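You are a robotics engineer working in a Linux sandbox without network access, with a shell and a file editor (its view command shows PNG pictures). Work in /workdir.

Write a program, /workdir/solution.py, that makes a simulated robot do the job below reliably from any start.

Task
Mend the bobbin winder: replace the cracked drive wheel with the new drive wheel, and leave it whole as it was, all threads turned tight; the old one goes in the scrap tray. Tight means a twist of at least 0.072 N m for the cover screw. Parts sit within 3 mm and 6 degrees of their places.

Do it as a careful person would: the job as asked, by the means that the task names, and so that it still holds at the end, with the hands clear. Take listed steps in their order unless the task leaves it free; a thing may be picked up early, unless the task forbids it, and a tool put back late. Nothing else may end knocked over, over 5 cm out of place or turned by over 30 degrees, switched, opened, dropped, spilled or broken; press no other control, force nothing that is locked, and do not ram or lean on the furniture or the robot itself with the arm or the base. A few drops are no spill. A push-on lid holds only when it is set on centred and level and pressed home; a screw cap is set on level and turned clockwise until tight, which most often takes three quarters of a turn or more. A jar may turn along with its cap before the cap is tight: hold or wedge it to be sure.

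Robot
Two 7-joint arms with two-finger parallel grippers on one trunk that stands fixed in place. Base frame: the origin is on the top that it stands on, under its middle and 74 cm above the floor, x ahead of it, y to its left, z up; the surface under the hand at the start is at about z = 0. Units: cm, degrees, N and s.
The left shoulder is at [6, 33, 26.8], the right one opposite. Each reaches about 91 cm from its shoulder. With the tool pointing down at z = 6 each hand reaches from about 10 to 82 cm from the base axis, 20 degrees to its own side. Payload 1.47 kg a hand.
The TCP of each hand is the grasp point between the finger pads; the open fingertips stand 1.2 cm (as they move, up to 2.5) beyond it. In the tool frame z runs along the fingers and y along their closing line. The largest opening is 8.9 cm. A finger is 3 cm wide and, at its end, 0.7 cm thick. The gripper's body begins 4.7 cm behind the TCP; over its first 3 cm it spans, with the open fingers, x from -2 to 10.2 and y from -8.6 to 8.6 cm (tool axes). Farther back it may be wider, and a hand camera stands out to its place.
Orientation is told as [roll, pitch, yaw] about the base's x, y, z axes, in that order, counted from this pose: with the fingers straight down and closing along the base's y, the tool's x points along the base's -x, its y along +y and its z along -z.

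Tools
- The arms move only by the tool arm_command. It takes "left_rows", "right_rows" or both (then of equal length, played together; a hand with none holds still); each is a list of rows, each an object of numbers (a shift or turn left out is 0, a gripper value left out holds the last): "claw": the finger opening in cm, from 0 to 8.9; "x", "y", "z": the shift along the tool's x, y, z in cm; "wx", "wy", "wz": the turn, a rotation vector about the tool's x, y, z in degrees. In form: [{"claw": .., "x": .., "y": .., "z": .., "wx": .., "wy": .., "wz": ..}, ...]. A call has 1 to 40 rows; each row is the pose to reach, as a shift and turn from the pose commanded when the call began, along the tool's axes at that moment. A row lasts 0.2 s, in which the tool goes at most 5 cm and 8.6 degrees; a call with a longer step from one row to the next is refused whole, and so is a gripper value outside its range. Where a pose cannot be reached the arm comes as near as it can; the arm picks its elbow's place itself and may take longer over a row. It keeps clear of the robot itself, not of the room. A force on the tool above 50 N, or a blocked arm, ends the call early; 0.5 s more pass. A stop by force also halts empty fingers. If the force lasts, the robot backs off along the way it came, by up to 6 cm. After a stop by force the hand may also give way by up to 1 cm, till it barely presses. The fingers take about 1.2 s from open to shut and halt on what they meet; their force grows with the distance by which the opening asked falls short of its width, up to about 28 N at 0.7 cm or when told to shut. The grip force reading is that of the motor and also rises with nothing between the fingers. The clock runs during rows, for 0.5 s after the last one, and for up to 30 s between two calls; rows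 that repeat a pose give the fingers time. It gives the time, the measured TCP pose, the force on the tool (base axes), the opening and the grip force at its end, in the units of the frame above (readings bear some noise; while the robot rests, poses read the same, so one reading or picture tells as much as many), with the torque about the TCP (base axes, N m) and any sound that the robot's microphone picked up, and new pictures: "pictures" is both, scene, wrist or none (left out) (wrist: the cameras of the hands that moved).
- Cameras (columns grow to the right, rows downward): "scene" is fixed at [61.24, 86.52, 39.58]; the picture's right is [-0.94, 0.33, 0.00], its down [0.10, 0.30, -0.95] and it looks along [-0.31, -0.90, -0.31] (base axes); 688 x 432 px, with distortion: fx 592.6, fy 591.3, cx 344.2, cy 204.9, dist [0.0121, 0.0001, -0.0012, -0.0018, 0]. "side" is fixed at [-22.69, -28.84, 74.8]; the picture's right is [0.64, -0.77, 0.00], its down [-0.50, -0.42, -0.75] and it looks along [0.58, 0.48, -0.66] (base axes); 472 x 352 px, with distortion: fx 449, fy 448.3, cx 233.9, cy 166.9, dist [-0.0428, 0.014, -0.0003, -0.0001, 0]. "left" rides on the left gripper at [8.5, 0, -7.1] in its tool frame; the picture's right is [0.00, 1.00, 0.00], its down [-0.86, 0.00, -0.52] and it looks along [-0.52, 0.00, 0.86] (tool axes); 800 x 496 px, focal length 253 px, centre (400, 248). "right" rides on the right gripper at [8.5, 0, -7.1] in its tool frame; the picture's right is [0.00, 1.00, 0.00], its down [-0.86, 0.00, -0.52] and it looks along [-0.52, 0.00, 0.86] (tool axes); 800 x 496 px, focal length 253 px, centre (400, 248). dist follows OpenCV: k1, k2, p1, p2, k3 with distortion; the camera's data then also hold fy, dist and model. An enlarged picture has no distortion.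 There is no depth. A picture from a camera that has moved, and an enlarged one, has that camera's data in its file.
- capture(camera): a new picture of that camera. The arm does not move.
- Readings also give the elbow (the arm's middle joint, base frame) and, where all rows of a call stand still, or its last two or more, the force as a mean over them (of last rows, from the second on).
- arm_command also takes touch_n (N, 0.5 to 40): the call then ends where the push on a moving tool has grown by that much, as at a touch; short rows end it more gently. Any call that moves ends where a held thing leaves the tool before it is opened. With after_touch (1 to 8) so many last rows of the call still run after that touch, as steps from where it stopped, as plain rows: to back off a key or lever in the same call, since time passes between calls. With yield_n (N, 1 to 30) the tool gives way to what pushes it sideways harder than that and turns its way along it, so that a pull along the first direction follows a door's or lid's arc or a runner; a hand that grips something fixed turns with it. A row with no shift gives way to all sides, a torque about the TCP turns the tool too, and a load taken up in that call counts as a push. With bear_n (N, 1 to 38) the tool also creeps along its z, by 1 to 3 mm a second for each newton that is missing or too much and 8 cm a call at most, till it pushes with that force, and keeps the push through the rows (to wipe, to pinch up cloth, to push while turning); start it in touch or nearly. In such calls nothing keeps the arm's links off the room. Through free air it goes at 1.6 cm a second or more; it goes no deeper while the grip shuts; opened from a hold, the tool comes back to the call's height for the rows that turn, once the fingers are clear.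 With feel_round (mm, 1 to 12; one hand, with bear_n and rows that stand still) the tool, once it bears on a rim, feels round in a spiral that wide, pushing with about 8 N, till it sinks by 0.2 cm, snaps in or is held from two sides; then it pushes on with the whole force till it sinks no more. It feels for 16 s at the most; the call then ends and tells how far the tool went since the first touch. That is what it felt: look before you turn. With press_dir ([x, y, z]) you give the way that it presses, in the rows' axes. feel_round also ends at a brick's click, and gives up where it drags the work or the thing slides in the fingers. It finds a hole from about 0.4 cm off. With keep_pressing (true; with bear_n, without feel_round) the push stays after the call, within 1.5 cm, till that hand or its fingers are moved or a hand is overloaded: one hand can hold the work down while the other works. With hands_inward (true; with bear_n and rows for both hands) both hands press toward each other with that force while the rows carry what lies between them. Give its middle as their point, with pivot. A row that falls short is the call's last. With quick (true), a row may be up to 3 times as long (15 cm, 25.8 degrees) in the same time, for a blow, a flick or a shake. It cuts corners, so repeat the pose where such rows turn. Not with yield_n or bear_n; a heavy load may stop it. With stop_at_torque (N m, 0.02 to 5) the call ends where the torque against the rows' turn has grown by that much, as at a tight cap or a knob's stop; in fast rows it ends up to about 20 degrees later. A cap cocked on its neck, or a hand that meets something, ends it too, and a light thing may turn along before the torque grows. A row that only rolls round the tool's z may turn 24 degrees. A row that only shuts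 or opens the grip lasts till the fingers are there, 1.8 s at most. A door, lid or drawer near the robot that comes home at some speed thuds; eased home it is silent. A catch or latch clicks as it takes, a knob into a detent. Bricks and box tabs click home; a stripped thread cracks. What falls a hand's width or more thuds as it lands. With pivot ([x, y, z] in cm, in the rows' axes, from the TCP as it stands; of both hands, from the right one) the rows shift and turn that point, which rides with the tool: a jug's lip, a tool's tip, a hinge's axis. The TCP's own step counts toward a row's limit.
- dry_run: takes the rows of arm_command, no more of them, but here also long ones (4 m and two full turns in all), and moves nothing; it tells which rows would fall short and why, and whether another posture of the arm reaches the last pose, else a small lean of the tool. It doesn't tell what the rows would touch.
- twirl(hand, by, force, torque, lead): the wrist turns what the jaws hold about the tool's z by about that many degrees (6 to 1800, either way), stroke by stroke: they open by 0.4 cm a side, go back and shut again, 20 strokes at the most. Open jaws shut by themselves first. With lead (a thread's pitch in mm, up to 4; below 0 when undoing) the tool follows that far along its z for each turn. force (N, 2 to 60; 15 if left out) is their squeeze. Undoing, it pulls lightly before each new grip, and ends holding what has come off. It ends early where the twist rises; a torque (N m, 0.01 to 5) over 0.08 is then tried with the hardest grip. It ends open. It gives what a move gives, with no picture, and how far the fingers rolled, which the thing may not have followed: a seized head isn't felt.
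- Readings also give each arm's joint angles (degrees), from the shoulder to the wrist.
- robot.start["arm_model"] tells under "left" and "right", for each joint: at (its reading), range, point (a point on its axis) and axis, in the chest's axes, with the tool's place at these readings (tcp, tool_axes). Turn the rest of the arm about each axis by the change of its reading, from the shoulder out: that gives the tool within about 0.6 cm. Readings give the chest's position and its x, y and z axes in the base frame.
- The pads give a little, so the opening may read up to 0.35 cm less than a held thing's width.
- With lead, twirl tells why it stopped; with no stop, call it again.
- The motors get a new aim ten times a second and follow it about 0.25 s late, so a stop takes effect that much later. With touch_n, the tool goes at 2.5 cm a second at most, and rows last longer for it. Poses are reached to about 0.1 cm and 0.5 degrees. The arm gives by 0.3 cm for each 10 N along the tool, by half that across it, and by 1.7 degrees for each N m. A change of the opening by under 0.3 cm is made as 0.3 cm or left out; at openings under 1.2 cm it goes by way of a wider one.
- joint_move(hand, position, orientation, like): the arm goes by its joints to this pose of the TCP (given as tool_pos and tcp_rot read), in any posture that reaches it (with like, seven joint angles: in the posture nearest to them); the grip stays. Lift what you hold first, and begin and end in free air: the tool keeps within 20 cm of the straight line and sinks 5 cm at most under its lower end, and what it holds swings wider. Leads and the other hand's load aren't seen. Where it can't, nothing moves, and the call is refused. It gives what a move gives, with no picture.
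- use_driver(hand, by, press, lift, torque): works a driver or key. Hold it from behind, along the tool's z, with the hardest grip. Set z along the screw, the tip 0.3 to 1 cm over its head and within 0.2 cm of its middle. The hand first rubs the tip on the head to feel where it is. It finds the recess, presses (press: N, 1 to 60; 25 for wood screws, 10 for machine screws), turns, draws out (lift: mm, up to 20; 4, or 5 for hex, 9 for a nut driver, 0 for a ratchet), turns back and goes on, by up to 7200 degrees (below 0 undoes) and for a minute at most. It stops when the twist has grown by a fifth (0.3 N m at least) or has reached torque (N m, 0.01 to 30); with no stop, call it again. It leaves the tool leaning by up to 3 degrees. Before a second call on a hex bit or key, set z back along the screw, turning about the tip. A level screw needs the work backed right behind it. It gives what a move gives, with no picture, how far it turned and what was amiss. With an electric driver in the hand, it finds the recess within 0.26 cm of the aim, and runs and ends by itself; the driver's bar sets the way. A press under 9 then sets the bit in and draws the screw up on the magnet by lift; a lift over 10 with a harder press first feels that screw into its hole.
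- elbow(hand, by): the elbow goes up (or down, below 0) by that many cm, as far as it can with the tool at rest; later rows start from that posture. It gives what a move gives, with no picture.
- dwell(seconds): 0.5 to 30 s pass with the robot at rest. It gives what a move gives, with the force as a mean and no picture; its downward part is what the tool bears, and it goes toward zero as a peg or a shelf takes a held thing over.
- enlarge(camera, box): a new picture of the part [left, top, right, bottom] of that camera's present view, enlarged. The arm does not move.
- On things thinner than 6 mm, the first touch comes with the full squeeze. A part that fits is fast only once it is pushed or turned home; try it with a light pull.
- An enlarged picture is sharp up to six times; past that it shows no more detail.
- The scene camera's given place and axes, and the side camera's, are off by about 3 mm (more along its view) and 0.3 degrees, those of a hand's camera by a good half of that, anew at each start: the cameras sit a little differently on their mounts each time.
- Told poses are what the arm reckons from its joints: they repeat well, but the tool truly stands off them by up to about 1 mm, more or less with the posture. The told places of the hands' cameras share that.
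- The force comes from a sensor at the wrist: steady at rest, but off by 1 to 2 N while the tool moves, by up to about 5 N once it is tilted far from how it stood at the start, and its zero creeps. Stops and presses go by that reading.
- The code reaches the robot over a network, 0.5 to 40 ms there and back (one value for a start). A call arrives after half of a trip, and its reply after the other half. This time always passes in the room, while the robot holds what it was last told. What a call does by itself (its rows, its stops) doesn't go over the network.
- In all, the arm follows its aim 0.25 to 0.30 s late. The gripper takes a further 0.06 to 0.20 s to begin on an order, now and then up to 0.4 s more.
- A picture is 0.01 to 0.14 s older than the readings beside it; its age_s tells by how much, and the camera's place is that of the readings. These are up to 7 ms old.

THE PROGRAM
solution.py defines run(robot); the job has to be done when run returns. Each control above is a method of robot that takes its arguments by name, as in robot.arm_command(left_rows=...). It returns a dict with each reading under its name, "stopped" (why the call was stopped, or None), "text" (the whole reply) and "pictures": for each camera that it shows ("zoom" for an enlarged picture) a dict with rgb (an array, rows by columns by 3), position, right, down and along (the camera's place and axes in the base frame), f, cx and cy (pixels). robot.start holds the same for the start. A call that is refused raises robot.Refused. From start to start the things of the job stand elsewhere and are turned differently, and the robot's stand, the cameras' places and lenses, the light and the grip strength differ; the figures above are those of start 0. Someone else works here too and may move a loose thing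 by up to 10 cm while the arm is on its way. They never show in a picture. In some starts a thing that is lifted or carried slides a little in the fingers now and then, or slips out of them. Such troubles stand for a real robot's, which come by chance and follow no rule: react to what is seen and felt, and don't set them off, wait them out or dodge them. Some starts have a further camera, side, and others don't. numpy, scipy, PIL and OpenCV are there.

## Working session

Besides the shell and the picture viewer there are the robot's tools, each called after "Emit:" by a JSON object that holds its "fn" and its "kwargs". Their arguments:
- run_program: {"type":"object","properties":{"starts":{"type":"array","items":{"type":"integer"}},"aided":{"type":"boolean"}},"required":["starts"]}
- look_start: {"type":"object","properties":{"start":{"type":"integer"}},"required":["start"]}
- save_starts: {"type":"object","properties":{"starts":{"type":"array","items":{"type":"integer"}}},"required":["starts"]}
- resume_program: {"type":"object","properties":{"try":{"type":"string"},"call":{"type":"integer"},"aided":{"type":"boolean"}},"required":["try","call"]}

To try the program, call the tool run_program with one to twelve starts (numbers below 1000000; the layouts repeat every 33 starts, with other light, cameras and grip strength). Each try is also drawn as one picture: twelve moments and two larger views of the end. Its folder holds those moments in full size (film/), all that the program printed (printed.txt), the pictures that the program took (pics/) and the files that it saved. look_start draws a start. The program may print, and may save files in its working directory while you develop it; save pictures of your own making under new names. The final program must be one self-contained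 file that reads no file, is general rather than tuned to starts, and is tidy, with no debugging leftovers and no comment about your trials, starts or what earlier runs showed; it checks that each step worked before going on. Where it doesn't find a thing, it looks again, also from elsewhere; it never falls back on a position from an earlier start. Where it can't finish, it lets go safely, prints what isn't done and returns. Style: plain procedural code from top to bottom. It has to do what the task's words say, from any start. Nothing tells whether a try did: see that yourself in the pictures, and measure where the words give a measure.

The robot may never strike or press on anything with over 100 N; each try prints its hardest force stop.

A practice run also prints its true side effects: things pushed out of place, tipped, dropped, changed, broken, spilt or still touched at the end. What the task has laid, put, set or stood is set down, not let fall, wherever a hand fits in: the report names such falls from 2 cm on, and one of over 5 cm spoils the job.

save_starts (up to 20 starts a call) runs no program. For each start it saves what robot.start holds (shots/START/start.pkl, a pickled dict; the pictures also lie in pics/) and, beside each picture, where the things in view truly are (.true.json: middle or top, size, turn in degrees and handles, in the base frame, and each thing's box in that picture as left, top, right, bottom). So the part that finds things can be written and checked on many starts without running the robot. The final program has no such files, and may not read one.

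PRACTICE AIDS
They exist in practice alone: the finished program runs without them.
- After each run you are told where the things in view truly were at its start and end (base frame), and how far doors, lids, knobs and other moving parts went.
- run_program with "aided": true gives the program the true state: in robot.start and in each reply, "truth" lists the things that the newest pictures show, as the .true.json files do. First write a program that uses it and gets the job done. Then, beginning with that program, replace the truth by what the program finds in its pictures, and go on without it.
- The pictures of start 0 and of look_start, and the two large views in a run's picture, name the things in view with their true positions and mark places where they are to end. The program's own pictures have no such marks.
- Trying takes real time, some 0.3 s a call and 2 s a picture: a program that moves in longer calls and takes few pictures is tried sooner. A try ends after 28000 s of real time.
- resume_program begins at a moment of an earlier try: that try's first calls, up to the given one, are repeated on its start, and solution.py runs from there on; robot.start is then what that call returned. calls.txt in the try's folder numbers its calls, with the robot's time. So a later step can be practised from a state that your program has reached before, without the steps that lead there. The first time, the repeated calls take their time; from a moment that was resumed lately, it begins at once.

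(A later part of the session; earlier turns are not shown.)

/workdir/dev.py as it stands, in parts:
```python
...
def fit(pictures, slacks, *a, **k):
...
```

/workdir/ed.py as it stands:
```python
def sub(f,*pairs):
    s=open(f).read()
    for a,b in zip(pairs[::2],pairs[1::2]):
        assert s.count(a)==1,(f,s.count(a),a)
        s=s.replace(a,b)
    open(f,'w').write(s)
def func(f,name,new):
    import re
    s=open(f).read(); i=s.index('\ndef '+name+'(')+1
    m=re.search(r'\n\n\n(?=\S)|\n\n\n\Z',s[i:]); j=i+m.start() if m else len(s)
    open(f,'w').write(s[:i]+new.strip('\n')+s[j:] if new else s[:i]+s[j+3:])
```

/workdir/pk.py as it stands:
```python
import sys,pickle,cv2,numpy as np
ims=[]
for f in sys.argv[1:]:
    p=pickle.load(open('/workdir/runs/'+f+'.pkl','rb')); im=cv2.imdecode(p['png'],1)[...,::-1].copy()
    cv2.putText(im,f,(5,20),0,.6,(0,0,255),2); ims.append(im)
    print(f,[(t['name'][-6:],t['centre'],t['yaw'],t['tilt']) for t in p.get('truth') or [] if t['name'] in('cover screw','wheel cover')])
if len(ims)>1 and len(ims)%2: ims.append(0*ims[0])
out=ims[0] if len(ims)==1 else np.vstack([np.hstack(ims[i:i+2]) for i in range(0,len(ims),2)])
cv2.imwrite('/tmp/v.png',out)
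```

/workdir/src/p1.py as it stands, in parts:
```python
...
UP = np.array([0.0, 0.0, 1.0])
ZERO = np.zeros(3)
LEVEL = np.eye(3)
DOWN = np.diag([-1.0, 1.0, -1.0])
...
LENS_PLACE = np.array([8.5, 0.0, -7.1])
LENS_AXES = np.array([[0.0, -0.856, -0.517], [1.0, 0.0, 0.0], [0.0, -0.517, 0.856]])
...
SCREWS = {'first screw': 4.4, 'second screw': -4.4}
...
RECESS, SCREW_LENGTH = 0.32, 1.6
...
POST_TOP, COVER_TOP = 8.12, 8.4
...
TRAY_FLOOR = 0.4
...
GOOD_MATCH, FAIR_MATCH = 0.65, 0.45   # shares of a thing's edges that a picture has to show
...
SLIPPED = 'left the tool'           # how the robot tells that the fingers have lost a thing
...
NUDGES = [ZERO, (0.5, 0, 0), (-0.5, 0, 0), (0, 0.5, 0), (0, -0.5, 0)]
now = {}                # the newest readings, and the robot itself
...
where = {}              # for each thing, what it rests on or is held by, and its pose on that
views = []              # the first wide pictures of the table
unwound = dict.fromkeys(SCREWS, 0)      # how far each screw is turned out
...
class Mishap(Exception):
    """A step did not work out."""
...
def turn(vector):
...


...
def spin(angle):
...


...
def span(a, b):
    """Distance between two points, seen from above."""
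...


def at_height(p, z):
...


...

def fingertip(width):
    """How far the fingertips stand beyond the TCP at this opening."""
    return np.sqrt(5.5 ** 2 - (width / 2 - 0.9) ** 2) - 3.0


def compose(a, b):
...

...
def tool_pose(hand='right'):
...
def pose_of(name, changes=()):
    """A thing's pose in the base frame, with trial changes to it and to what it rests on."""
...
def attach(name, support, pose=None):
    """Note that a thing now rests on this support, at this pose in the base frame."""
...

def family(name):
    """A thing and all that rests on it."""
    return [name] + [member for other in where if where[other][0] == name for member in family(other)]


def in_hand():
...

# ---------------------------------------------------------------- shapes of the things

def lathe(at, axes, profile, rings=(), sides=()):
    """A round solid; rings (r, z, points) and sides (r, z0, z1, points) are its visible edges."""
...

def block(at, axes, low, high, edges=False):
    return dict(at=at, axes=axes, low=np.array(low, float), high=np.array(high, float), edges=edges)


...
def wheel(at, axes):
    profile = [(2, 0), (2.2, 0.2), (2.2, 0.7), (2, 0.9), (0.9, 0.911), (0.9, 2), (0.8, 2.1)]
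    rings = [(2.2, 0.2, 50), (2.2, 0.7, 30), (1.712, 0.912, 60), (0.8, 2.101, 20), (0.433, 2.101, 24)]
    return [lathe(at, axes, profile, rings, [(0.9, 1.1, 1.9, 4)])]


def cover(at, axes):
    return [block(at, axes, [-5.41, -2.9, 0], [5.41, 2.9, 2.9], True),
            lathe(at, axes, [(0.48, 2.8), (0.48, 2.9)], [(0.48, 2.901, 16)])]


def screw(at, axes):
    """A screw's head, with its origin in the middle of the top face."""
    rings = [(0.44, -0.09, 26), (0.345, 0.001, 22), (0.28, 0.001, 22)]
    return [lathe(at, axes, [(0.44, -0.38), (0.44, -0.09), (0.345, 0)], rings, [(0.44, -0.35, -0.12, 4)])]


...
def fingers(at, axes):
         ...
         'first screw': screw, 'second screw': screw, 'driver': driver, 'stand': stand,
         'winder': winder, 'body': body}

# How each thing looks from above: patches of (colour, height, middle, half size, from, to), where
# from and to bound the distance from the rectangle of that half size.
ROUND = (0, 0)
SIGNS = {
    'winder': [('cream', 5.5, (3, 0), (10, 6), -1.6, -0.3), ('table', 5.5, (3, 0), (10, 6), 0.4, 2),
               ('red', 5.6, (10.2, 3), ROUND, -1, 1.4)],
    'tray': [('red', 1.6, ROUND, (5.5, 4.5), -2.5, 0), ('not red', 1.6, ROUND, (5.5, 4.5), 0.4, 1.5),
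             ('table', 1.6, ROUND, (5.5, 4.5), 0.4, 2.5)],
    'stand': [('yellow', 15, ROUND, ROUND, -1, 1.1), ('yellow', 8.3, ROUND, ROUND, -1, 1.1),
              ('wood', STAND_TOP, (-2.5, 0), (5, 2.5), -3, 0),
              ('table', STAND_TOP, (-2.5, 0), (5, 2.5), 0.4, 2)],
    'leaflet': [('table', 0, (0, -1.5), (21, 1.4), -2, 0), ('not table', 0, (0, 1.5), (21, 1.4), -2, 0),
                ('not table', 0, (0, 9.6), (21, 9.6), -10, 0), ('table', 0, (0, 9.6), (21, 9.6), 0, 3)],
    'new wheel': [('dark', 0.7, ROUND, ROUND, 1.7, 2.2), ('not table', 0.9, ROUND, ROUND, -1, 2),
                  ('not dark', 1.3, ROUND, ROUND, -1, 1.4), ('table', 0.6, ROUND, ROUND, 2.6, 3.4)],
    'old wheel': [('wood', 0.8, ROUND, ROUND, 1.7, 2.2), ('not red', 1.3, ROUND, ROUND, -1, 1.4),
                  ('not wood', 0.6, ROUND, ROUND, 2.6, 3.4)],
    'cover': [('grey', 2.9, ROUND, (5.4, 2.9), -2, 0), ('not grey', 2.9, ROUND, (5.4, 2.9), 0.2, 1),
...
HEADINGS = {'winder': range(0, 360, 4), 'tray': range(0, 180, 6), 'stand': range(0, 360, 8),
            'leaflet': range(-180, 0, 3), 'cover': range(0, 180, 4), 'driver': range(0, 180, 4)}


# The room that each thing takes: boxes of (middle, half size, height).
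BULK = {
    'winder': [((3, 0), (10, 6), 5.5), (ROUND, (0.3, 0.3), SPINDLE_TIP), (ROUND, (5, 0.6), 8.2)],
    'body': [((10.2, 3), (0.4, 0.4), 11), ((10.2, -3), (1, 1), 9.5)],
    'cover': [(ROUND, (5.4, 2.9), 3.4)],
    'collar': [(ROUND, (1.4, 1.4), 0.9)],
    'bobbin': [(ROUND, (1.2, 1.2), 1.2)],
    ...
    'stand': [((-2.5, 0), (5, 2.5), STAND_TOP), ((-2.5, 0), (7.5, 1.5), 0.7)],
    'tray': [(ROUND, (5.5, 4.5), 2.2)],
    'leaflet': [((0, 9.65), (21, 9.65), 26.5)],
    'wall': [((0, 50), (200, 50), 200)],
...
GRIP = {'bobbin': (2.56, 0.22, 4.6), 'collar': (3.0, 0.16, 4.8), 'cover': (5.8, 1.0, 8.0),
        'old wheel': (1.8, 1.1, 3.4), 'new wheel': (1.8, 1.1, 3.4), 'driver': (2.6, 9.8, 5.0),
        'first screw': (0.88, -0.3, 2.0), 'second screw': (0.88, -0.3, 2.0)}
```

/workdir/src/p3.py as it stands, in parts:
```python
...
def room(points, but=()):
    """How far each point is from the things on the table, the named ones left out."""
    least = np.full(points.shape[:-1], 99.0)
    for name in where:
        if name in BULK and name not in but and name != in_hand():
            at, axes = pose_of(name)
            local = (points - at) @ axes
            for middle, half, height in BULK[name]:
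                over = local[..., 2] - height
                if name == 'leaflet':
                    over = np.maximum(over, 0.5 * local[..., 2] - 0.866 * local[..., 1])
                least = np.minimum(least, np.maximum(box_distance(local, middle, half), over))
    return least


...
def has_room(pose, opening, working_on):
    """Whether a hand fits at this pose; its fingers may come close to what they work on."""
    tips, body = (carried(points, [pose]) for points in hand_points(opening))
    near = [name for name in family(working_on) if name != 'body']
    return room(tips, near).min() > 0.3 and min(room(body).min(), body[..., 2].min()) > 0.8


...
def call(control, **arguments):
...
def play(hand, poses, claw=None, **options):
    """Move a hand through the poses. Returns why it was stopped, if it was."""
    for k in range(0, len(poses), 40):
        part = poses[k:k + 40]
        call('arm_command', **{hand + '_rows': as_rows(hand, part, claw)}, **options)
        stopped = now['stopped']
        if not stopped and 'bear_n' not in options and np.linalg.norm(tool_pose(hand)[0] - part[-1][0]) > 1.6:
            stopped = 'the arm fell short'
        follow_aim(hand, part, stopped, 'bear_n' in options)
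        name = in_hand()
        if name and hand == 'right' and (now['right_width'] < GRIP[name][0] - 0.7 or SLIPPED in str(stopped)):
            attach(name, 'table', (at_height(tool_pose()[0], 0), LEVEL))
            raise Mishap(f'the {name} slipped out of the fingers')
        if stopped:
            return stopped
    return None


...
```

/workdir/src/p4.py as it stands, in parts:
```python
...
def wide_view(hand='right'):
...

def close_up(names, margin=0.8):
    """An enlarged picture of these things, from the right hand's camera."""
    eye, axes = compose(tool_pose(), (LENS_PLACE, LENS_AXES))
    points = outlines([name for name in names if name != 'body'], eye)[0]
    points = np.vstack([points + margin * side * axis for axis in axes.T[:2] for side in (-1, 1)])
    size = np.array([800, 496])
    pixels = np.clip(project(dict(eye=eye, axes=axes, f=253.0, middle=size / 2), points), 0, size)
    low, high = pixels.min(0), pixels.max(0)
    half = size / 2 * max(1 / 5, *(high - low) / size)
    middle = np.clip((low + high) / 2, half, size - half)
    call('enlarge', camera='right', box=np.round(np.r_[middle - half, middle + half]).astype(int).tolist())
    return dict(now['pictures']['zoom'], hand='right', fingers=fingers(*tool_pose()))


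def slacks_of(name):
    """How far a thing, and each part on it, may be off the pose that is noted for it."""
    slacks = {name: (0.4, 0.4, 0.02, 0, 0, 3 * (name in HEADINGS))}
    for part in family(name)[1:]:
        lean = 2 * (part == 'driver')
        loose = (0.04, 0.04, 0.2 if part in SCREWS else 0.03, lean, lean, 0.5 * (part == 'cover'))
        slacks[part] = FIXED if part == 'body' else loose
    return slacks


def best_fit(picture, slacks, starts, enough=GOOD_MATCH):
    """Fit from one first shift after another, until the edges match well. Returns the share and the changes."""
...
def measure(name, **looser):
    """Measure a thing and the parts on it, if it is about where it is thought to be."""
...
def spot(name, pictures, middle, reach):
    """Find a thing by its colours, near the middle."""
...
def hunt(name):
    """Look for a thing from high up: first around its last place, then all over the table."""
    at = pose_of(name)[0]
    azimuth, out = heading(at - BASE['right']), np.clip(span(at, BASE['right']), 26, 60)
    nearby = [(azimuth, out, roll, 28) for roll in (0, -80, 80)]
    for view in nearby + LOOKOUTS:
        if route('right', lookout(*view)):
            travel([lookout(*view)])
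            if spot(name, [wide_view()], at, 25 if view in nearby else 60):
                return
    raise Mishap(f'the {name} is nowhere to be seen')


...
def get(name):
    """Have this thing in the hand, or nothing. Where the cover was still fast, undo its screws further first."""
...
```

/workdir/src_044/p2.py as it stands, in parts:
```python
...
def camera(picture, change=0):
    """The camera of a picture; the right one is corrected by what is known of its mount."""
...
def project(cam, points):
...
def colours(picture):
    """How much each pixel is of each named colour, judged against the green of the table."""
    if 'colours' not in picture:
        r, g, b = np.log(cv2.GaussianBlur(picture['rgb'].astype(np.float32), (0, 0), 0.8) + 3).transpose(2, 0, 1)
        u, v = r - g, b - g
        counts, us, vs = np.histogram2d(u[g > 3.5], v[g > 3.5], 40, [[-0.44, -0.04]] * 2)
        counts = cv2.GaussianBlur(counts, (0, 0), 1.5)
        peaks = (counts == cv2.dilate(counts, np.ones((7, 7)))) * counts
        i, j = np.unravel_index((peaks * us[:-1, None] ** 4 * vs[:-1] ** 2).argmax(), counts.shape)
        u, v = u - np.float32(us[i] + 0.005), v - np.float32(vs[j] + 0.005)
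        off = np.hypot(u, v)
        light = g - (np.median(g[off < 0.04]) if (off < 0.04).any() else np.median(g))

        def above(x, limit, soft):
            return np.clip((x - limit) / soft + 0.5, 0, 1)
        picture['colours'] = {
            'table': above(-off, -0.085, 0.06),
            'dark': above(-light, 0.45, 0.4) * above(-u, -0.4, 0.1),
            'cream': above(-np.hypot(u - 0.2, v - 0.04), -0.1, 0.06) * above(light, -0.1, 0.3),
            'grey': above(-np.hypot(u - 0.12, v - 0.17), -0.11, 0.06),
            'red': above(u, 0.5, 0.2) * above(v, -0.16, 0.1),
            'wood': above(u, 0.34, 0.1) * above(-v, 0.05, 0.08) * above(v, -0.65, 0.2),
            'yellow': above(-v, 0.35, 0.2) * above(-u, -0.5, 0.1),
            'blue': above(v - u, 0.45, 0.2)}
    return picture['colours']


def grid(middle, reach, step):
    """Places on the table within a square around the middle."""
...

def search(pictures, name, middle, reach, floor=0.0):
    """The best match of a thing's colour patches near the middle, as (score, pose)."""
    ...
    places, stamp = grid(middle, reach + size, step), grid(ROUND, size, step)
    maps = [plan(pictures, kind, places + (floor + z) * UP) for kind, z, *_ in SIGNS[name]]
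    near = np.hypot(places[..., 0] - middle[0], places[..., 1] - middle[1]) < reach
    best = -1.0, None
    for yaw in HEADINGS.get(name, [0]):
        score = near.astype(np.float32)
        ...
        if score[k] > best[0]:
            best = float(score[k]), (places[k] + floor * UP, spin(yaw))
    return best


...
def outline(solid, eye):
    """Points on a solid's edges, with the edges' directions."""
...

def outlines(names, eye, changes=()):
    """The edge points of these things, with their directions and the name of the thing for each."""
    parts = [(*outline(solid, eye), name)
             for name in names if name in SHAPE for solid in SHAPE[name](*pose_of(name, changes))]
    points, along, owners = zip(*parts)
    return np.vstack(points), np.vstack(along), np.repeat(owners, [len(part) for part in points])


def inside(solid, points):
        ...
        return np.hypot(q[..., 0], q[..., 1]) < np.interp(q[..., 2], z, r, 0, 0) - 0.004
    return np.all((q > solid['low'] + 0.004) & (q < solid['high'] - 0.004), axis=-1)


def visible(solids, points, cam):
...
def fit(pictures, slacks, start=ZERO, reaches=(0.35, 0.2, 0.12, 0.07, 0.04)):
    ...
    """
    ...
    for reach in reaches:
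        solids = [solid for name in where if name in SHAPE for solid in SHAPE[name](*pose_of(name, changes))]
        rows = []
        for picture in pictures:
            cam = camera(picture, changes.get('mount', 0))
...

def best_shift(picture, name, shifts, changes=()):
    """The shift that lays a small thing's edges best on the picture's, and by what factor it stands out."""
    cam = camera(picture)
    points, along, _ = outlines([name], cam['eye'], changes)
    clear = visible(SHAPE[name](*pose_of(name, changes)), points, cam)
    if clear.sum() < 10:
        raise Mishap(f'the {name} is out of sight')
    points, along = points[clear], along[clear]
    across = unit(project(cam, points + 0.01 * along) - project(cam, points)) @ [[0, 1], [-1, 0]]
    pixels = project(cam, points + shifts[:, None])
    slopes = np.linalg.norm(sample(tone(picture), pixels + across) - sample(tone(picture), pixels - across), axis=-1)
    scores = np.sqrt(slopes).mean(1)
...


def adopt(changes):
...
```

View /tmp/v.png

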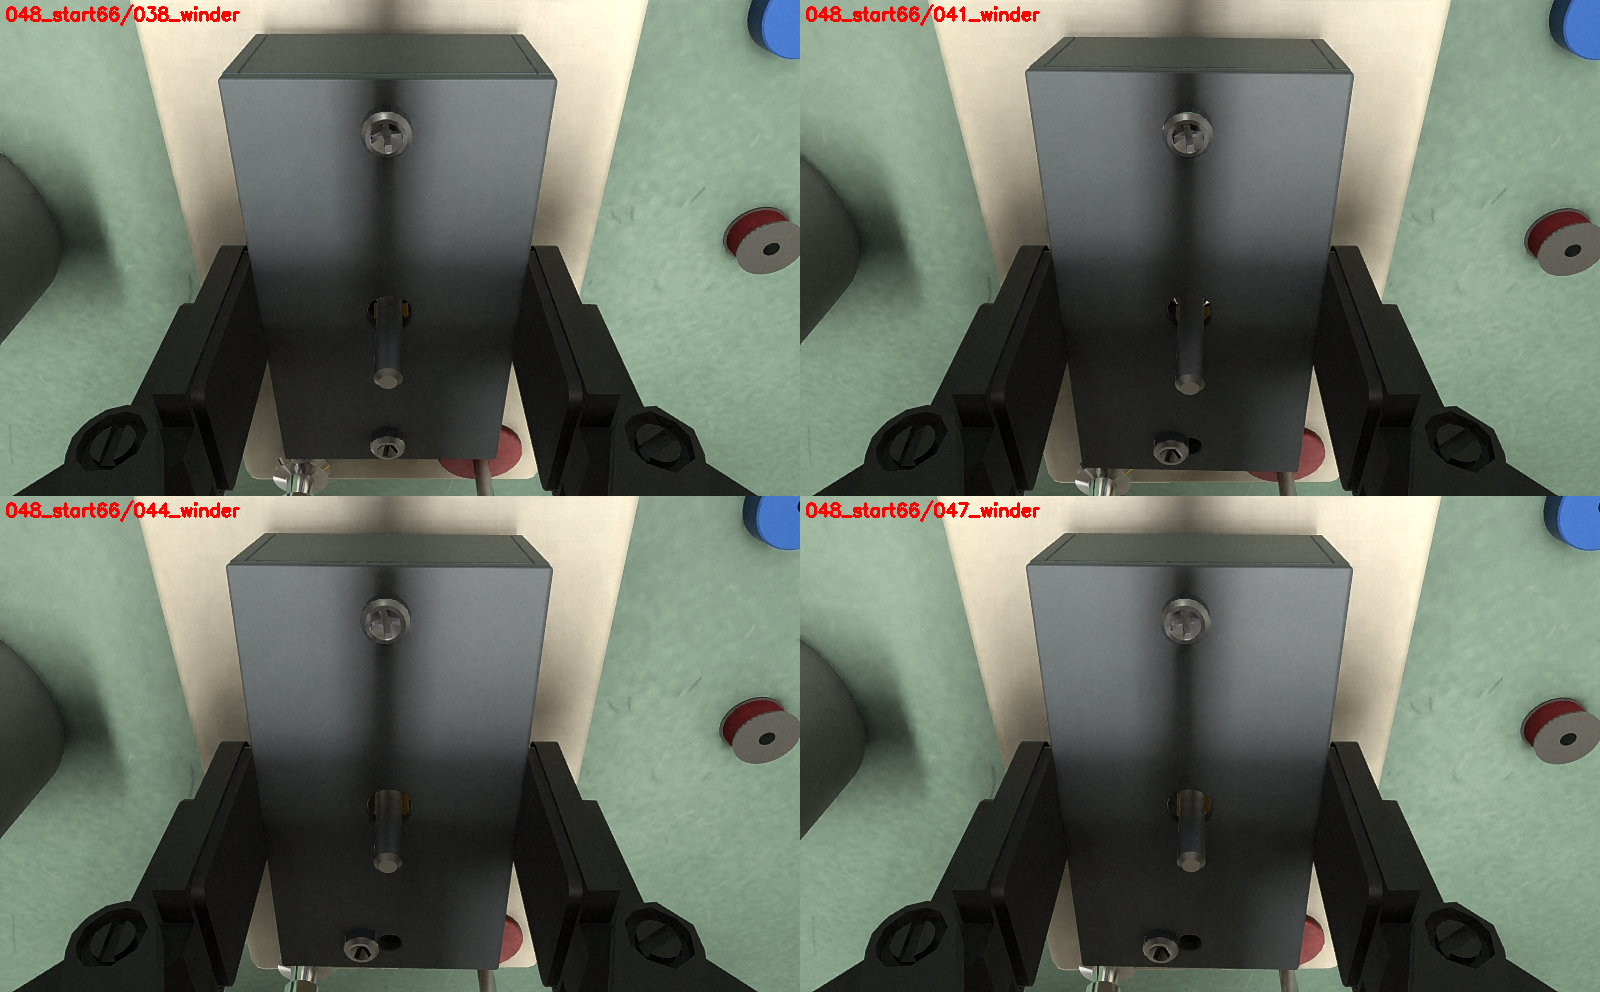

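```bash
cd /workdir; python3 - <<'E'
import glob,re
n=0
for f in sorted(glob.glob('runs/0[34]*/log.txt')):
    L=[l for l in open(f) if 'POSTS' in l]
    if L:
        n+=1
        t=[max(map(int,re.findall(r'\d+',l[l.rfind('['):]) or [0])) for l in L]
        print(f[5:-8],len(L),max(t),end=' | ')
print(n)
E
```

```text
032_start10 10 0 | 032_start5 5 0 | 034_start1 9 0 | 034_start11 4 0 | 034_start12 6 0 | 034_start14 3 0 | 034_start16 3 0 | 034_start18 7 0 | 034_start3 4 0 | 034_start7 3 0 | 034_start9 4 0 | 043_start15 21 12 | 043_start16 7 0 | 043_start18 7 0 | 043_start4 18 6 | 044_start16 7 0 | 044_start18 6 0 | 044_start22 6 0 | 044_start23 12 0 | 044_start27 12 23 | 046_start21 6 0 | 046_start24 37 17 | 046_start25 7 0 | 046_start26 7 0 | 046_start28 6 1 | 046_start30 7 0 | 047_start20 5 0 | 047_start30 8 0 | 047_start31 6 0 | 048_start65 7 1 | 048_start66 24 5 | 048_start67 6 0 | 048_start68 6 1 | 048_start69 8 0 | 048_start71 7 0 | 048_start72 6 0 | 048_start73 9 0 | 048_start75 29 22 | 048_start76 7 1 | 048_start77 6 0 | 40
```

```bash
cd /workdir && for f in runs/0[2-4]*/printed.txt; do s=$(grep -o "the [a-z ]* slipped out" $f | sed 's/the //; s/ slipped out//' | tr '\n' ','); [ -n "$s" ] && echo -n "${f:5:-12}: $s  "; done; echo; ls -d runs/0{28,29,3?,4?}_* | wc -l; for f in runs/0{28,29,3?,4?}_*/log.txt; do n=$(grep -c " STEP " $f); echo -n "$n "; done; echo
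```

```text
032_start10: new wheel,cover,  032_start13: cover,  032_start2: driver,  034_start16: cover,  034_start6: new wheel,cover,  044_start27: collar,  
70
6 20 17 17 0 2 0 17 8 5 17 20 17 20 16 6 17 12 17 9 11 13 17 0 0 0 0 0 0 0 0 18 12 11 18 18 18 7 9 18 18 16 1 1 1 1 7 18 18 18 18 18 4 18 18 9 18 18 18 11 18 18 18 18 18 18 18 18 18 
```

```bash
cd /workdir && cp -r src src_048 && ls runs/032_start13/*.pkl | tail -22 | xargs -n1 basename | tr '\n' ' '; for r in 032_start10 032_start13 032_start2 034_start16 034_start6 044_start27; do echo == $r; grep -B4 "MISHAP.*slipped" runs/$r/log.txt | grep -v -E "OFF|MISHAP|fit|--" | sed -E "s/array//g; s/'//g; s/  +/ /g; s/, / /g; s/F \[.*\] T [-0-9.]+//" | tail -6| cut -c1-130; done
```

```text
104_cover.pkl 105_wide.pkl 106_cover.pkl 107_wide.pkl 108_cover.pkl 109_wide.pkl 110_cover.pkl 111_wide.pkl 112_cover.pkl 113_wide.pkl 114_cover.pkl 115_wide.pkl 116_cover.pkl 117_wide.pkl 118_cover.pkl 119_wide.pkl 120_cover.pkl 121_wide.pkl 122_cover.pkl 123_wide.pkl 124_cover.pkl 125_wide.pkl == 032_start10
 325.2 #246 r 5 {touch_n: 9} [36.24 -37.31 5.8] [0.0 -0.1 179.9]  w 1.77 el 55 J7 14 (held ([ 36.24 -37.27 2.23])) 
 326.7 #250 r 11 {quick: True} [35.28 -31.73 8.47] [0.1 0.1 -156.7]  w 0.0 el 54 J7 5 (held ([ 35.28 -31.7  4.9 ])) stopped in row
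 367.1 #299 r 7 {touch_n: 5} [29.2 -46.38 3.16] [0.0 0.0 160.7]  w 7.95 el 54 J7 24 
 369.0 #300 r 1 [29.21 -46.38 3.17] [0.0 0.0 160.7]  w 5.79 el 54 J7 24 
 370.5 #301 r 5 {touch_n: 9} [29.21 -46.39 5.35] [0.0 0.1 160.8]  w 5.79 el 52 J7 24 (held ([ 29.16 -46.42 2.19])) 
 373.3 #304 r 13 {quick: True} [30.95 -30.48 15.66] [-0.1 -0.1 -109.9]  w 1.11 el 46 J7 -31 (held ([ 30.97 -30.53 12.5 ])) stopped
== 032_start13
 267.1 #172 r 7 {touch_n: 5} [21.77 -12.89 8.6] [-0.1 0.0 -82.6]  w 8.0 el 55 J7 -56 
 269.0 #173 r 1 [21.77 -12.88 8.61] [-0.1 0.1 -82.6]  w 5.8 el 55 J7 -56 
 272.3 #174 r 14 {touch_n: 9} [21.78 -12.9 15.34] [-0.1 0.1 -82.6]  w 5.8 el 52 J7 -56 (held ([ 21.74 -12.92 12.19])) 
 274.9 #177 r 11 {quick: True} [35.91 3.74 16.42] [0.0 0.0 -112.5]  w 0.75 el 56 J7 -14 (held ([35.87 3.74 13.27])) stopped in row
== 032_start2
 99.0 #92 r 11 {touch_n: 5} [49.3 -31.5 12.75] [-0.1 -1.0 -138.0]  w 5.07 el 56 J7 -42 
 100.4 #93 r 1 [49.31 -31.52 12.76] [-0.1 -1.0 -138.0]  w 2.6 el 56 J7 -42 
 102.9 #94 r 10 {touch_n: 9} [49.32 -31.49 17.46] [-0.1 -1.0 -138.0]  w 2.6 el 56 J7 -36 (held ([ 49.17 -31.66 5.18])) 
 105.3 #97 r 13 {quick: True} [26.9 -13.26 22.27] [0.2 -0.3 -124.5]  w 0.0 el 53 J7 1 (held ([ 26.93 -13.38 9.99])) stopped in row
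== 034_start16
 491.6 #376 r 7 {touch_n: 5} [29.0 -46.89 3.09] [0.1 0.0 159.5]  w 7.96 el 56 J7 -1 
 493.7 #377 r 1 [29.01 -46.91 3.13] [0.1 0.0 159.7]  w 5.8 el 56 J7 -2 
 495.3 #378 r 5 {touch_n: 9} [29.01 -46.9 5.33] [0.1 0.0 159.7]  w 5.8 el 56 J7 0 (held ([ 29.05 -46.87 2.2 ])) 
 497.2 #381 r 11 {quick: True} [30.79 -41.28 14.07] [0.0 0.0 -178.0]  w 1.12 el 53 J7 -10 (held ([ 30.81 -41.23 10.95])) stopped i
== 034_start6
 314.9 #221 r 5 {touch_n: 9} [36.34 -39.6 5.77] [-0.2 0.0 160.0]  w 1.72 el 57 J7 10 (held ([ 36.32 -39.58 2.22])) 
 316.4 #224 r 7 {quick: True} [33.22 -29.77 12.63] [0.0 0.2 177.3]  w 0.0 el 55 J7 10 (held ([ 33.21 -29.77 9.08])) stopped in row
 349.6 #270 r 6 {touch_n: 5} [51.37 -43.34 3.02] [-0.1 -0.1 160.2]  w 7.96 el 53 J7 5 
 351.9 #271 r 1 [51.37 -43.34 3.02] [0.0 -0.1 160.2]  w 5.8 el 53 J7 5 
 353.4 #272 r 5 {touch_n: 9} [51.36 -43.34 5.29] [0.0 -0.1 160.2]  w 5.8 el 54 J7 5 (held ([ 51.39 -43.34 2.25])) 
 355.6 #275 r 14 {quick: True} [47.97 -33.87 15.75] [0.3 0.3 162.6]  w 0.96 el 56 J7 17 (held ([ 48.02 -33.89 12.71])) stopped in 
== 044_start27
 584.9 #468 r 3 {touch_n: 5} [22.52 -11.83 2.59] [0.0 0.0 -80.1]  w 4.96 el 56 J7 -53 
 586.2 #469 r 1 [22.54 -11.83 2.66] [0.1 0.0 -80.1]  w 2.83 el 57 J7 -53 
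 587.7 #470 r 5 {touch_n: 12} [22.61 -11.79 4.85] [-0.3 0.1 -80.1]  w 2.83 el 56 J7 -55 (held ([ 22.63 -11.77 2.18])) 
 589.5 #473 r 6 {quick: True} [31.26 -2.96 17.62] [0.1 -0.3 -123.3]  w 0.0 el 57 J7 -11 (held ([31.3  -2.98 14.95])) stopped in ro
```

```bash
cd /workdir && python3 pk.py 032_start13/124_cover 032_start13/125_wide | cut -c1-200
```

```text
032_start13/124_cover [(' cover', [34.2, -1.0, 2.1], -86.0, 167), (' screw', [37.4, 2.4, 0.4], -96.0, 78), (' screw', [35.6, -9.8, 0.3], 117.0, 78)]
032_start13/125_wide [(' cover', [34.2, -1.0, 2.1], -86.0, 167), (' screw', [37.4, 2.4, 0.4], -96.0, 78), (' screw', [35.6, -9.8, 0.3], 117.0, 78)]
```

View /tmp/v.png

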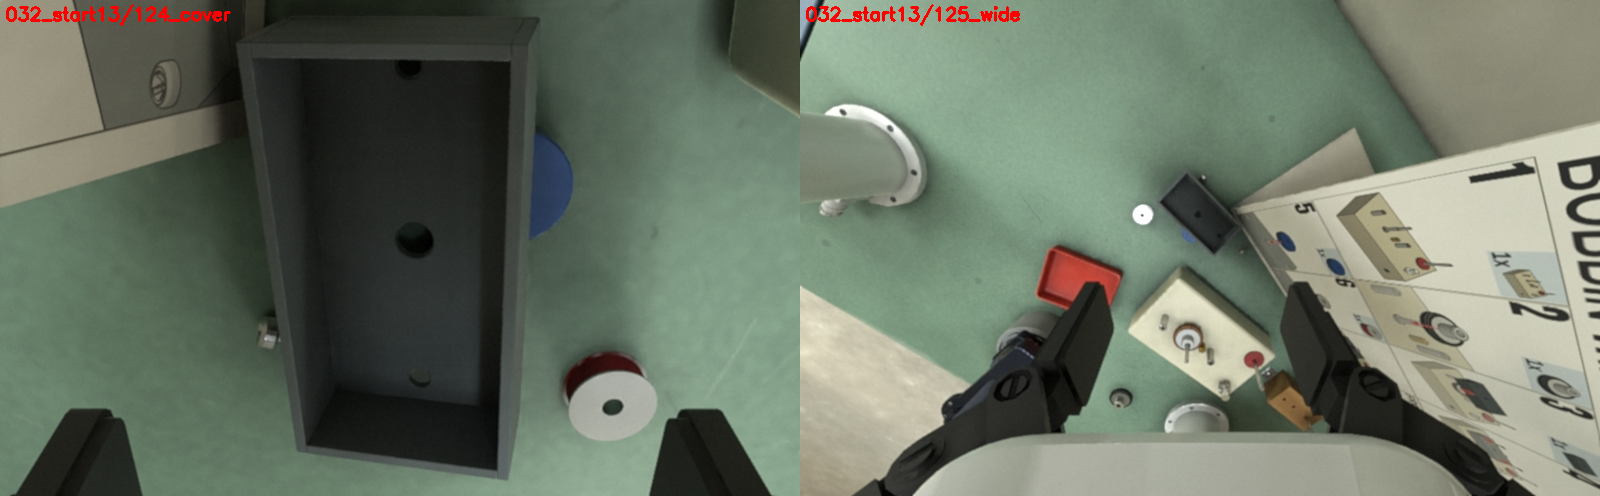

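```bash
cd /workdir
cat > /tmp/e.py <<'E'
from ed import *
p1,p2,p3,p4=['src/p%d.py'%i for i in (1,2,3,4)]
sub(p1,
"views = [] ", "lost = set()            # the things that have fallen, and lie no one knows how\nviews = [] ",
'''def fingertip(width):''','''def tilt_of(axes):
    return np.degrees(np.arccos(np.clip(axes[2, 2], -1, 1)))


def fingertip(width):''',
'''def family(name):''','''def lose(name):
    attach(name, 'table', (at_height(pose_of(name)[0], 0), LEVEL))
    lost.add(name)


def family(name):''',
'''# ---------------------------------------------------------------- shapes of the things
''','''def slant():
    """How far the held thing is from upright in the fingers; below 0 where its top is toward the camera."""
    axes = DOWN @ where[in_hand()][2]
    return tilt_of(axes) * (1 if axes[0, 2] > 0.1 else -1)


# ---------------------------------------------------------------- shapes of the things
''',
'''def block(at, axes, low, high, edges=False):
    return dict(at=at, axes=axes, low=np.array(low, float), high=np.array(high, float), edges=edges)
''','''def block(at, axes, low, high, edges=False, wall=np.inf):
    """A box; with a wall's thickness it is hollow and open below."""
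    return dict(at=at, axes=axes, low=np.array(low, float), high=np.array(high, float), edges=edges, wall=wall)
''',
'''(0.8, 2.101, 20), (0.433, 2.101, 24)]''','''(0.8, 2.101, 20), (0.433, 2.101, 24),
             (1.712, -0.001, 60), (0.433, -0.001, 24)]''',
'''[5.41, 2.9, 2.9], True),
''','''[5.41, 2.9, 2.9], True, 0.3),
            block(at, axes @ DOWN, [-5.11, -2.6, -2.6], [5.11, 2.6, 0], True, 0),
''',
'''    """A screw's head, with its origin in the middle of the top face."""
    rings = [(0.44, -0.09, 26), (0.345, 0.001, 22), (0.28, 0.001, 22)]
    return [lathe(at, axes, [(0.44, -0.38), (0.44, -0.09), (0.345, 0)], rings, [(0.44, -0.35, -0.12, 4)])]
''','''    """A screw, with its origin in the middle of the head's top."""
    profile = [(0.2, -SCREW_LENGTH), (0.2, -0.381), (0.44, -0.38), (0.44, -0.09), (0.345, 0)]
    rings = [(0.44, -0.09, 26), (0.345, 0.001, 22), (0.28, 0.001, 22), (0.2, -SCREW_LENGTH, 12)]
    return [lathe(at, axes, profile, rings, [(0.44, -0.35, -0.12, 4), (0.2, -1.5, -0.5, 10)])]
''',
'''         'winder': winder, 'body': body}
''','''         'winder': winder, 'body': body}


def bounds(name, axes):
    """The low and high corners of the box round a thing that is turned this way about its origin."""
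    solid = SHAPE[name](ZERO, LEVEL)[0]
    if 'profile' in solid:
        points = [(r * np.cos(a), r * np.sin(a), z) for r, z in solid['profile'] for a in np.arange(24) * np.pi / 12]
    else:
        points = list(itertools.product(*zip(solid['low'], solid['high'])))
    return (points @ axes.T).min(0), (points @ axes.T).max(0)


def resting(name, at, axes):
    """The pose of a thing that is turned this way and lies with its middle over a place."""
    low, high = bounds(name, axes)
    return at - at_height((low + high) / 2, low[2]), axes

''',
'''            'leaflet': range(-180, 0, 3), 'cover': range(0, 180, 4), 'driver': range(0, 180, 4)}

''','''            'leaflet': range(-180, 0, 3), 'new wheel': [0]}

# What a thing may fall on, as colour and height, and the turns in which it may then lie.
FLOORS = [('table', 0.0), ('red', TRAY_FLOOR), ('cream', 5.5), ('grey', COVER_TOP)]
RESTS = {name: [(0, -tilt, 0) for tilt in tilts] + [(90, 0, 0)] * (name == 'cover')
         for names, tilts in ((['bobbin', 'collar'], (0, 90)), (['old wheel', 'new wheel'], (0, 90, 135, 180)),
                              (['cover'], (0, 90, 180)), (['driver'], [90]), (SCREWS, (78, 180))) for name in names}
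''',
"    'cover': [(ROUND, (5.4, 2.9), 3.4)],\n","    'cover': [(ROUND, (5.4, 2.9), 2.9)],\n    'first screw': [(ROUND, (0.45, 0.45), 0)],\n    'second screw': [(ROUND, (0.45, 0.45), 0)],\n",
"    'tray': [(ROUND, (5.5, 4.5), 2.2)],\n","""    'tray': [(ROUND, (5.5, 4.5), TRAY_FLOOR), *[((x, 0), (0.2, 4.5), 2.2) for x in (-5.3, 5.3)],
             *[((0, y), (5.5, 0.2), 2.2) for y in (-4.3, 4.3)]],
""")
s=open(p1).read(); i=s.index("    'old wheel': [('wood'"); j=s.index("}\nHEADINGS"); open(p1,'w').write(s[:i]+s[j:])
sub(p2,
''',
            'blue': above(v - u, 0.45, 0.2)}''','}',
"def search(pictures, name, middle, reach, floor=0.0):","def search(pictures, name, middle, reach):",
"places + (floor + z) * UP","places + z * UP",
"HEADINGS.get(name, [0])","HEADINGS[name]",
"(places[k] + floor * UP, spin(yaw))\n    return best\n",'''(places[k], spin(yaw))
    return best


def strays(picture, name):
    """The places where a picture shows something unknown of about this thing's size, the likeliest first."""
    def meet(pixels, z):
        rays = np.c_[(pixels - cam['middle']) / cam['f'], np.ones(len(pixels))] @ cam['axes'].T
        return cam['eye'] + rays * (z - cam['eye'][2]) / np.minimum(rays[:, 2:], -0.1)
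    cam, own, found = camera(picture), family(name), []
    for kind, floor in FLOORS:
        mask = np.uint8(colours(picture)[kind][::2, ::2] < 0.5)
        for z in floor + np.r_[[-0.2] * bool(floor), 0.5:12]:
            rows, columns = np.nonzero(mask)
            gap = room(meet(2 * np.c_[columns, rows], z), own)
            mask[rows, columns] = gap > 0.3 if z > floor else gap < 0
        _, _, stats, middles = cv2.connectedComponentsWithStats(mask)
        for count, at in zip(stats[1:, cv2.CC_STAT_AREA], meet(2 * middles[1:], floor + 0.6)):
            area = count * (2 * (at - cam['eye']) @ cam['axes'][:, 2] / cam['f']) ** 2
            misfit = abs(np.log(area / np.sort(np.ptp(bounds(name, LEVEL), axis=0))[1:].prod() / 0.7))
            if misfit < 1.4:
                found.append((misfit + span(at, pose_of(name)[0]) / 15, at_height(at, floor)))
    return [at for _, at in sorted(found, key=lambda stray: stray[0])]
''',
'''    return np.all((q > solid['low'] + 0.004) & (q < solid['high'] - 0.004), axis=-1)
''','''    low, high, wall = solid['low'], solid['high'], solid['wall']
    within = np.all((q > low + 0.004) & (q < high - 0.004), axis=-1)
    within[within] = np.any((q[within] < low + (wall, wall, 0)) | (q[within] > high - wall), axis=-1)
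    return within
''',
'''def best_shift(picture, name, shifts, changes=()):
    """The shift that lays a small thing's edges best on the picture's, and by what factor it stands out."""
''','''def best_shift(picture, name, shifts, changes=(), blur=0.0):
    """The shift that lays a thing's edges best on the picture's, and by what factor it stands out."""
''',
'''    clear = visible(SHAPE[name](*pose_of(name, changes)), points, cam)
    if clear.sum() < 10:
        raise Mishap(f'the {name} is out of sight')
''','''    clear = visible(solids_of([name, where[name][0]], changes), points, cam)
    if clear.sum() < 10:
        return ZERO, 0.0
''',
'''    pixels = project(cam, points + shifts[:, None])
''','''    across *= max(1.0, blur * cam['f'] / np.linalg.norm(points[0] - cam['eye']))
    pixels = project(cam, points + shifts[:, None])
''',
'''def outlines(names''','''def solids_of(names, changes=()):
    return [solid for name in names if name in SHAPE for solid in SHAPE[name](*pose_of(name, changes))]


def outlines(names''',
'''    parts = [(*outline(solid, eye), name)
             for name in names if name in SHAPE for solid in SHAPE[name](*pose_of(name, changes))]
''','''    parts = [(*outline(solid, eye), name) for name in names for solid in solids_of([name], changes)]
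''',
'''        solids = [solid for name in where if name in SHAPE for solid in SHAPE[name](*pose_of(name, changes))]
        rows = []
''','''        solids, rows = solids_of(where, changes), []
''')
sub(p3,
"        if name in BULK and name not in but and name != in_hand():","        if name in BULK and name not in (*but, *lost, *family('hand')):",
"over = local[..., 2] - height\n","over = np.maximum(local[..., 2] - height, -local[..., 2] - 1)\n",
"room(tips, near).min() > 0.3","room(tips + 0.3 * UP, near).min() > 0.3",
'''(now['right_width'] < GRIP[name][0] - 0.7 or SLIPPED in str(stopped)):
            attach(name, 'table', (at_height(tool_pose()[0], 0), LEVEL))
''','''(now['right_width'] < 0.6 * now['held width'] or SLIPPED in str(stopped)):
            lose(name)
''')
func(p4,'close_up','''
def zoom(points, margin):
    """An enlarged picture of these points and what is round them, from the right hand's camera."""
    eye, axes = compose(tool_pose(), (LENS_PLACE, LENS_AXES))
    points = np.vstack([points + margin * side * axis for axis in axes.T[:2] for side in (-1, 1)])
    size = np.array([800, 496])
    pixels = np.clip(project(dict(eye=eye, axes=axes, f=253.0, middle=size / 2), points), 0, size)
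    low, high = pixels.min(0), pixels.max(0)
    half = size / 2 * max(1 / 5, *(high - low) / size)
    middle = np.clip((low + high) / 2, half, size - half)
    call('enlarge', camera='right', box=np.round(np.r_[middle - half, middle + half]).astype(int).tolist())
    return dict(now['pictures']['zoom'], hand='right', fingers=fingers(*tool_pose()))


def close_up(names, margin=0.8):
    return zoom(outlines([name for name in names if name != 'body'], tool_pose()[0])[0], margin)
''')
sub(p4,"    slacks = {name: (0.4, 0.4, 0.02, 0, 0, 3 * (name in HEADINGS))}\n",
"""    level = (0.4, 0.4, 0.02, 0, 0, 3 * (name in ('winder', 'stand', 'cover')))
    slacks = {name: level if tilt_of(pose_of(name)[1]) < 2 else (0.4, 0.4, 0.04, 2, 2, 5)}
""")
func(p4,'locate','''
def recognise(name, at):
    """Look closely whether a thing lies about this place, in any of the ways that it can."""
    def guess(axes):
        attach(name, 'table', resting(name, at, axes))
        shift, score = best_shift(picture, name, grid(ROUND, size / 3, size / 24).reshape(-1, 3), blur=size / 32)
        return score, pose_of(name)[0] + shift, axes
    size, before, found = np.ptp(bounds(name, LEVEL), axis=0).max(), where[name], []
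    picture = zoom(at + 0.6 * UP, 0.9 * size)
    for rest in RESTS[name]:
        yaws = range(0, 360, 8) if name == 'cover' or rest[1] % 180 else [0]
        for _, *pose in sorted((guess(spin(yaw) @ turn(rest)) for yaw in yaws), key=lambda hit: -hit[0])[:2]:
            for slack, doubt in (((0.02, 0, 0), 0.0), ((0.3, 6, 6), 0.1)):      # lying flat, or propped on something
                attach(name, 'table', pose)
                changes, shares = fit([picture], {name: (0.5, 0.5, *slack, 6)}, ZERO, np.geomspace(size / 12, 0.04, 6))
                adopt(changes)
                found.append((shares['all'] - doubt, where[name]))
    share, where[name] = max(found + [(GOOD_MATCH, before)], key=lambda hit: hit[0])
    return share > GOOD_MATCH


def find(name, reach):
    """Look for a thing from where the hand is."""
    if name not in RESTS:
        return spot(name, [wide_view()], pose_of(name)[0], reach)
    if not any(recognise(name, at) for at in strays(wide_view(), name)[:4]):
        return False
    lost.discard(name)
    if span(pose_of(name)[0], pose_of('winder')[0]) < 0.4:
        attach(name, 'winder')
    return True


def is_there(name, starts=NUDGES):
    """Look whether a thing is about where it is thought to be. Gives how far off it is, or else None."""
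    share, changes = best_fit(close_up([name]), {name: (0.4, 0.4, 0.2, 2, 2, 3 * (name == 'cover'))}, starts)
    return share > FAIR_MATCH


def locate(name):
    """Measure a thing from where the hand is, or else look around for it."""
    if name in SHAPE and measure(name):
        return True
    return find(name, 16) and (name not in SHAPE or measure(name))
''')
sub(p4,"if spot(name, [wide_view()], at, 25 if view in nearby else 60):","if find(name, 25 if view in nearby else 60):")
E
python3 /tmp/e.py 2>&1 | tail -3 || true; PYTHONPATH=. python3 -c "import ed" ; grep -c "def recognise" src/p4.py
```

```text
1
```

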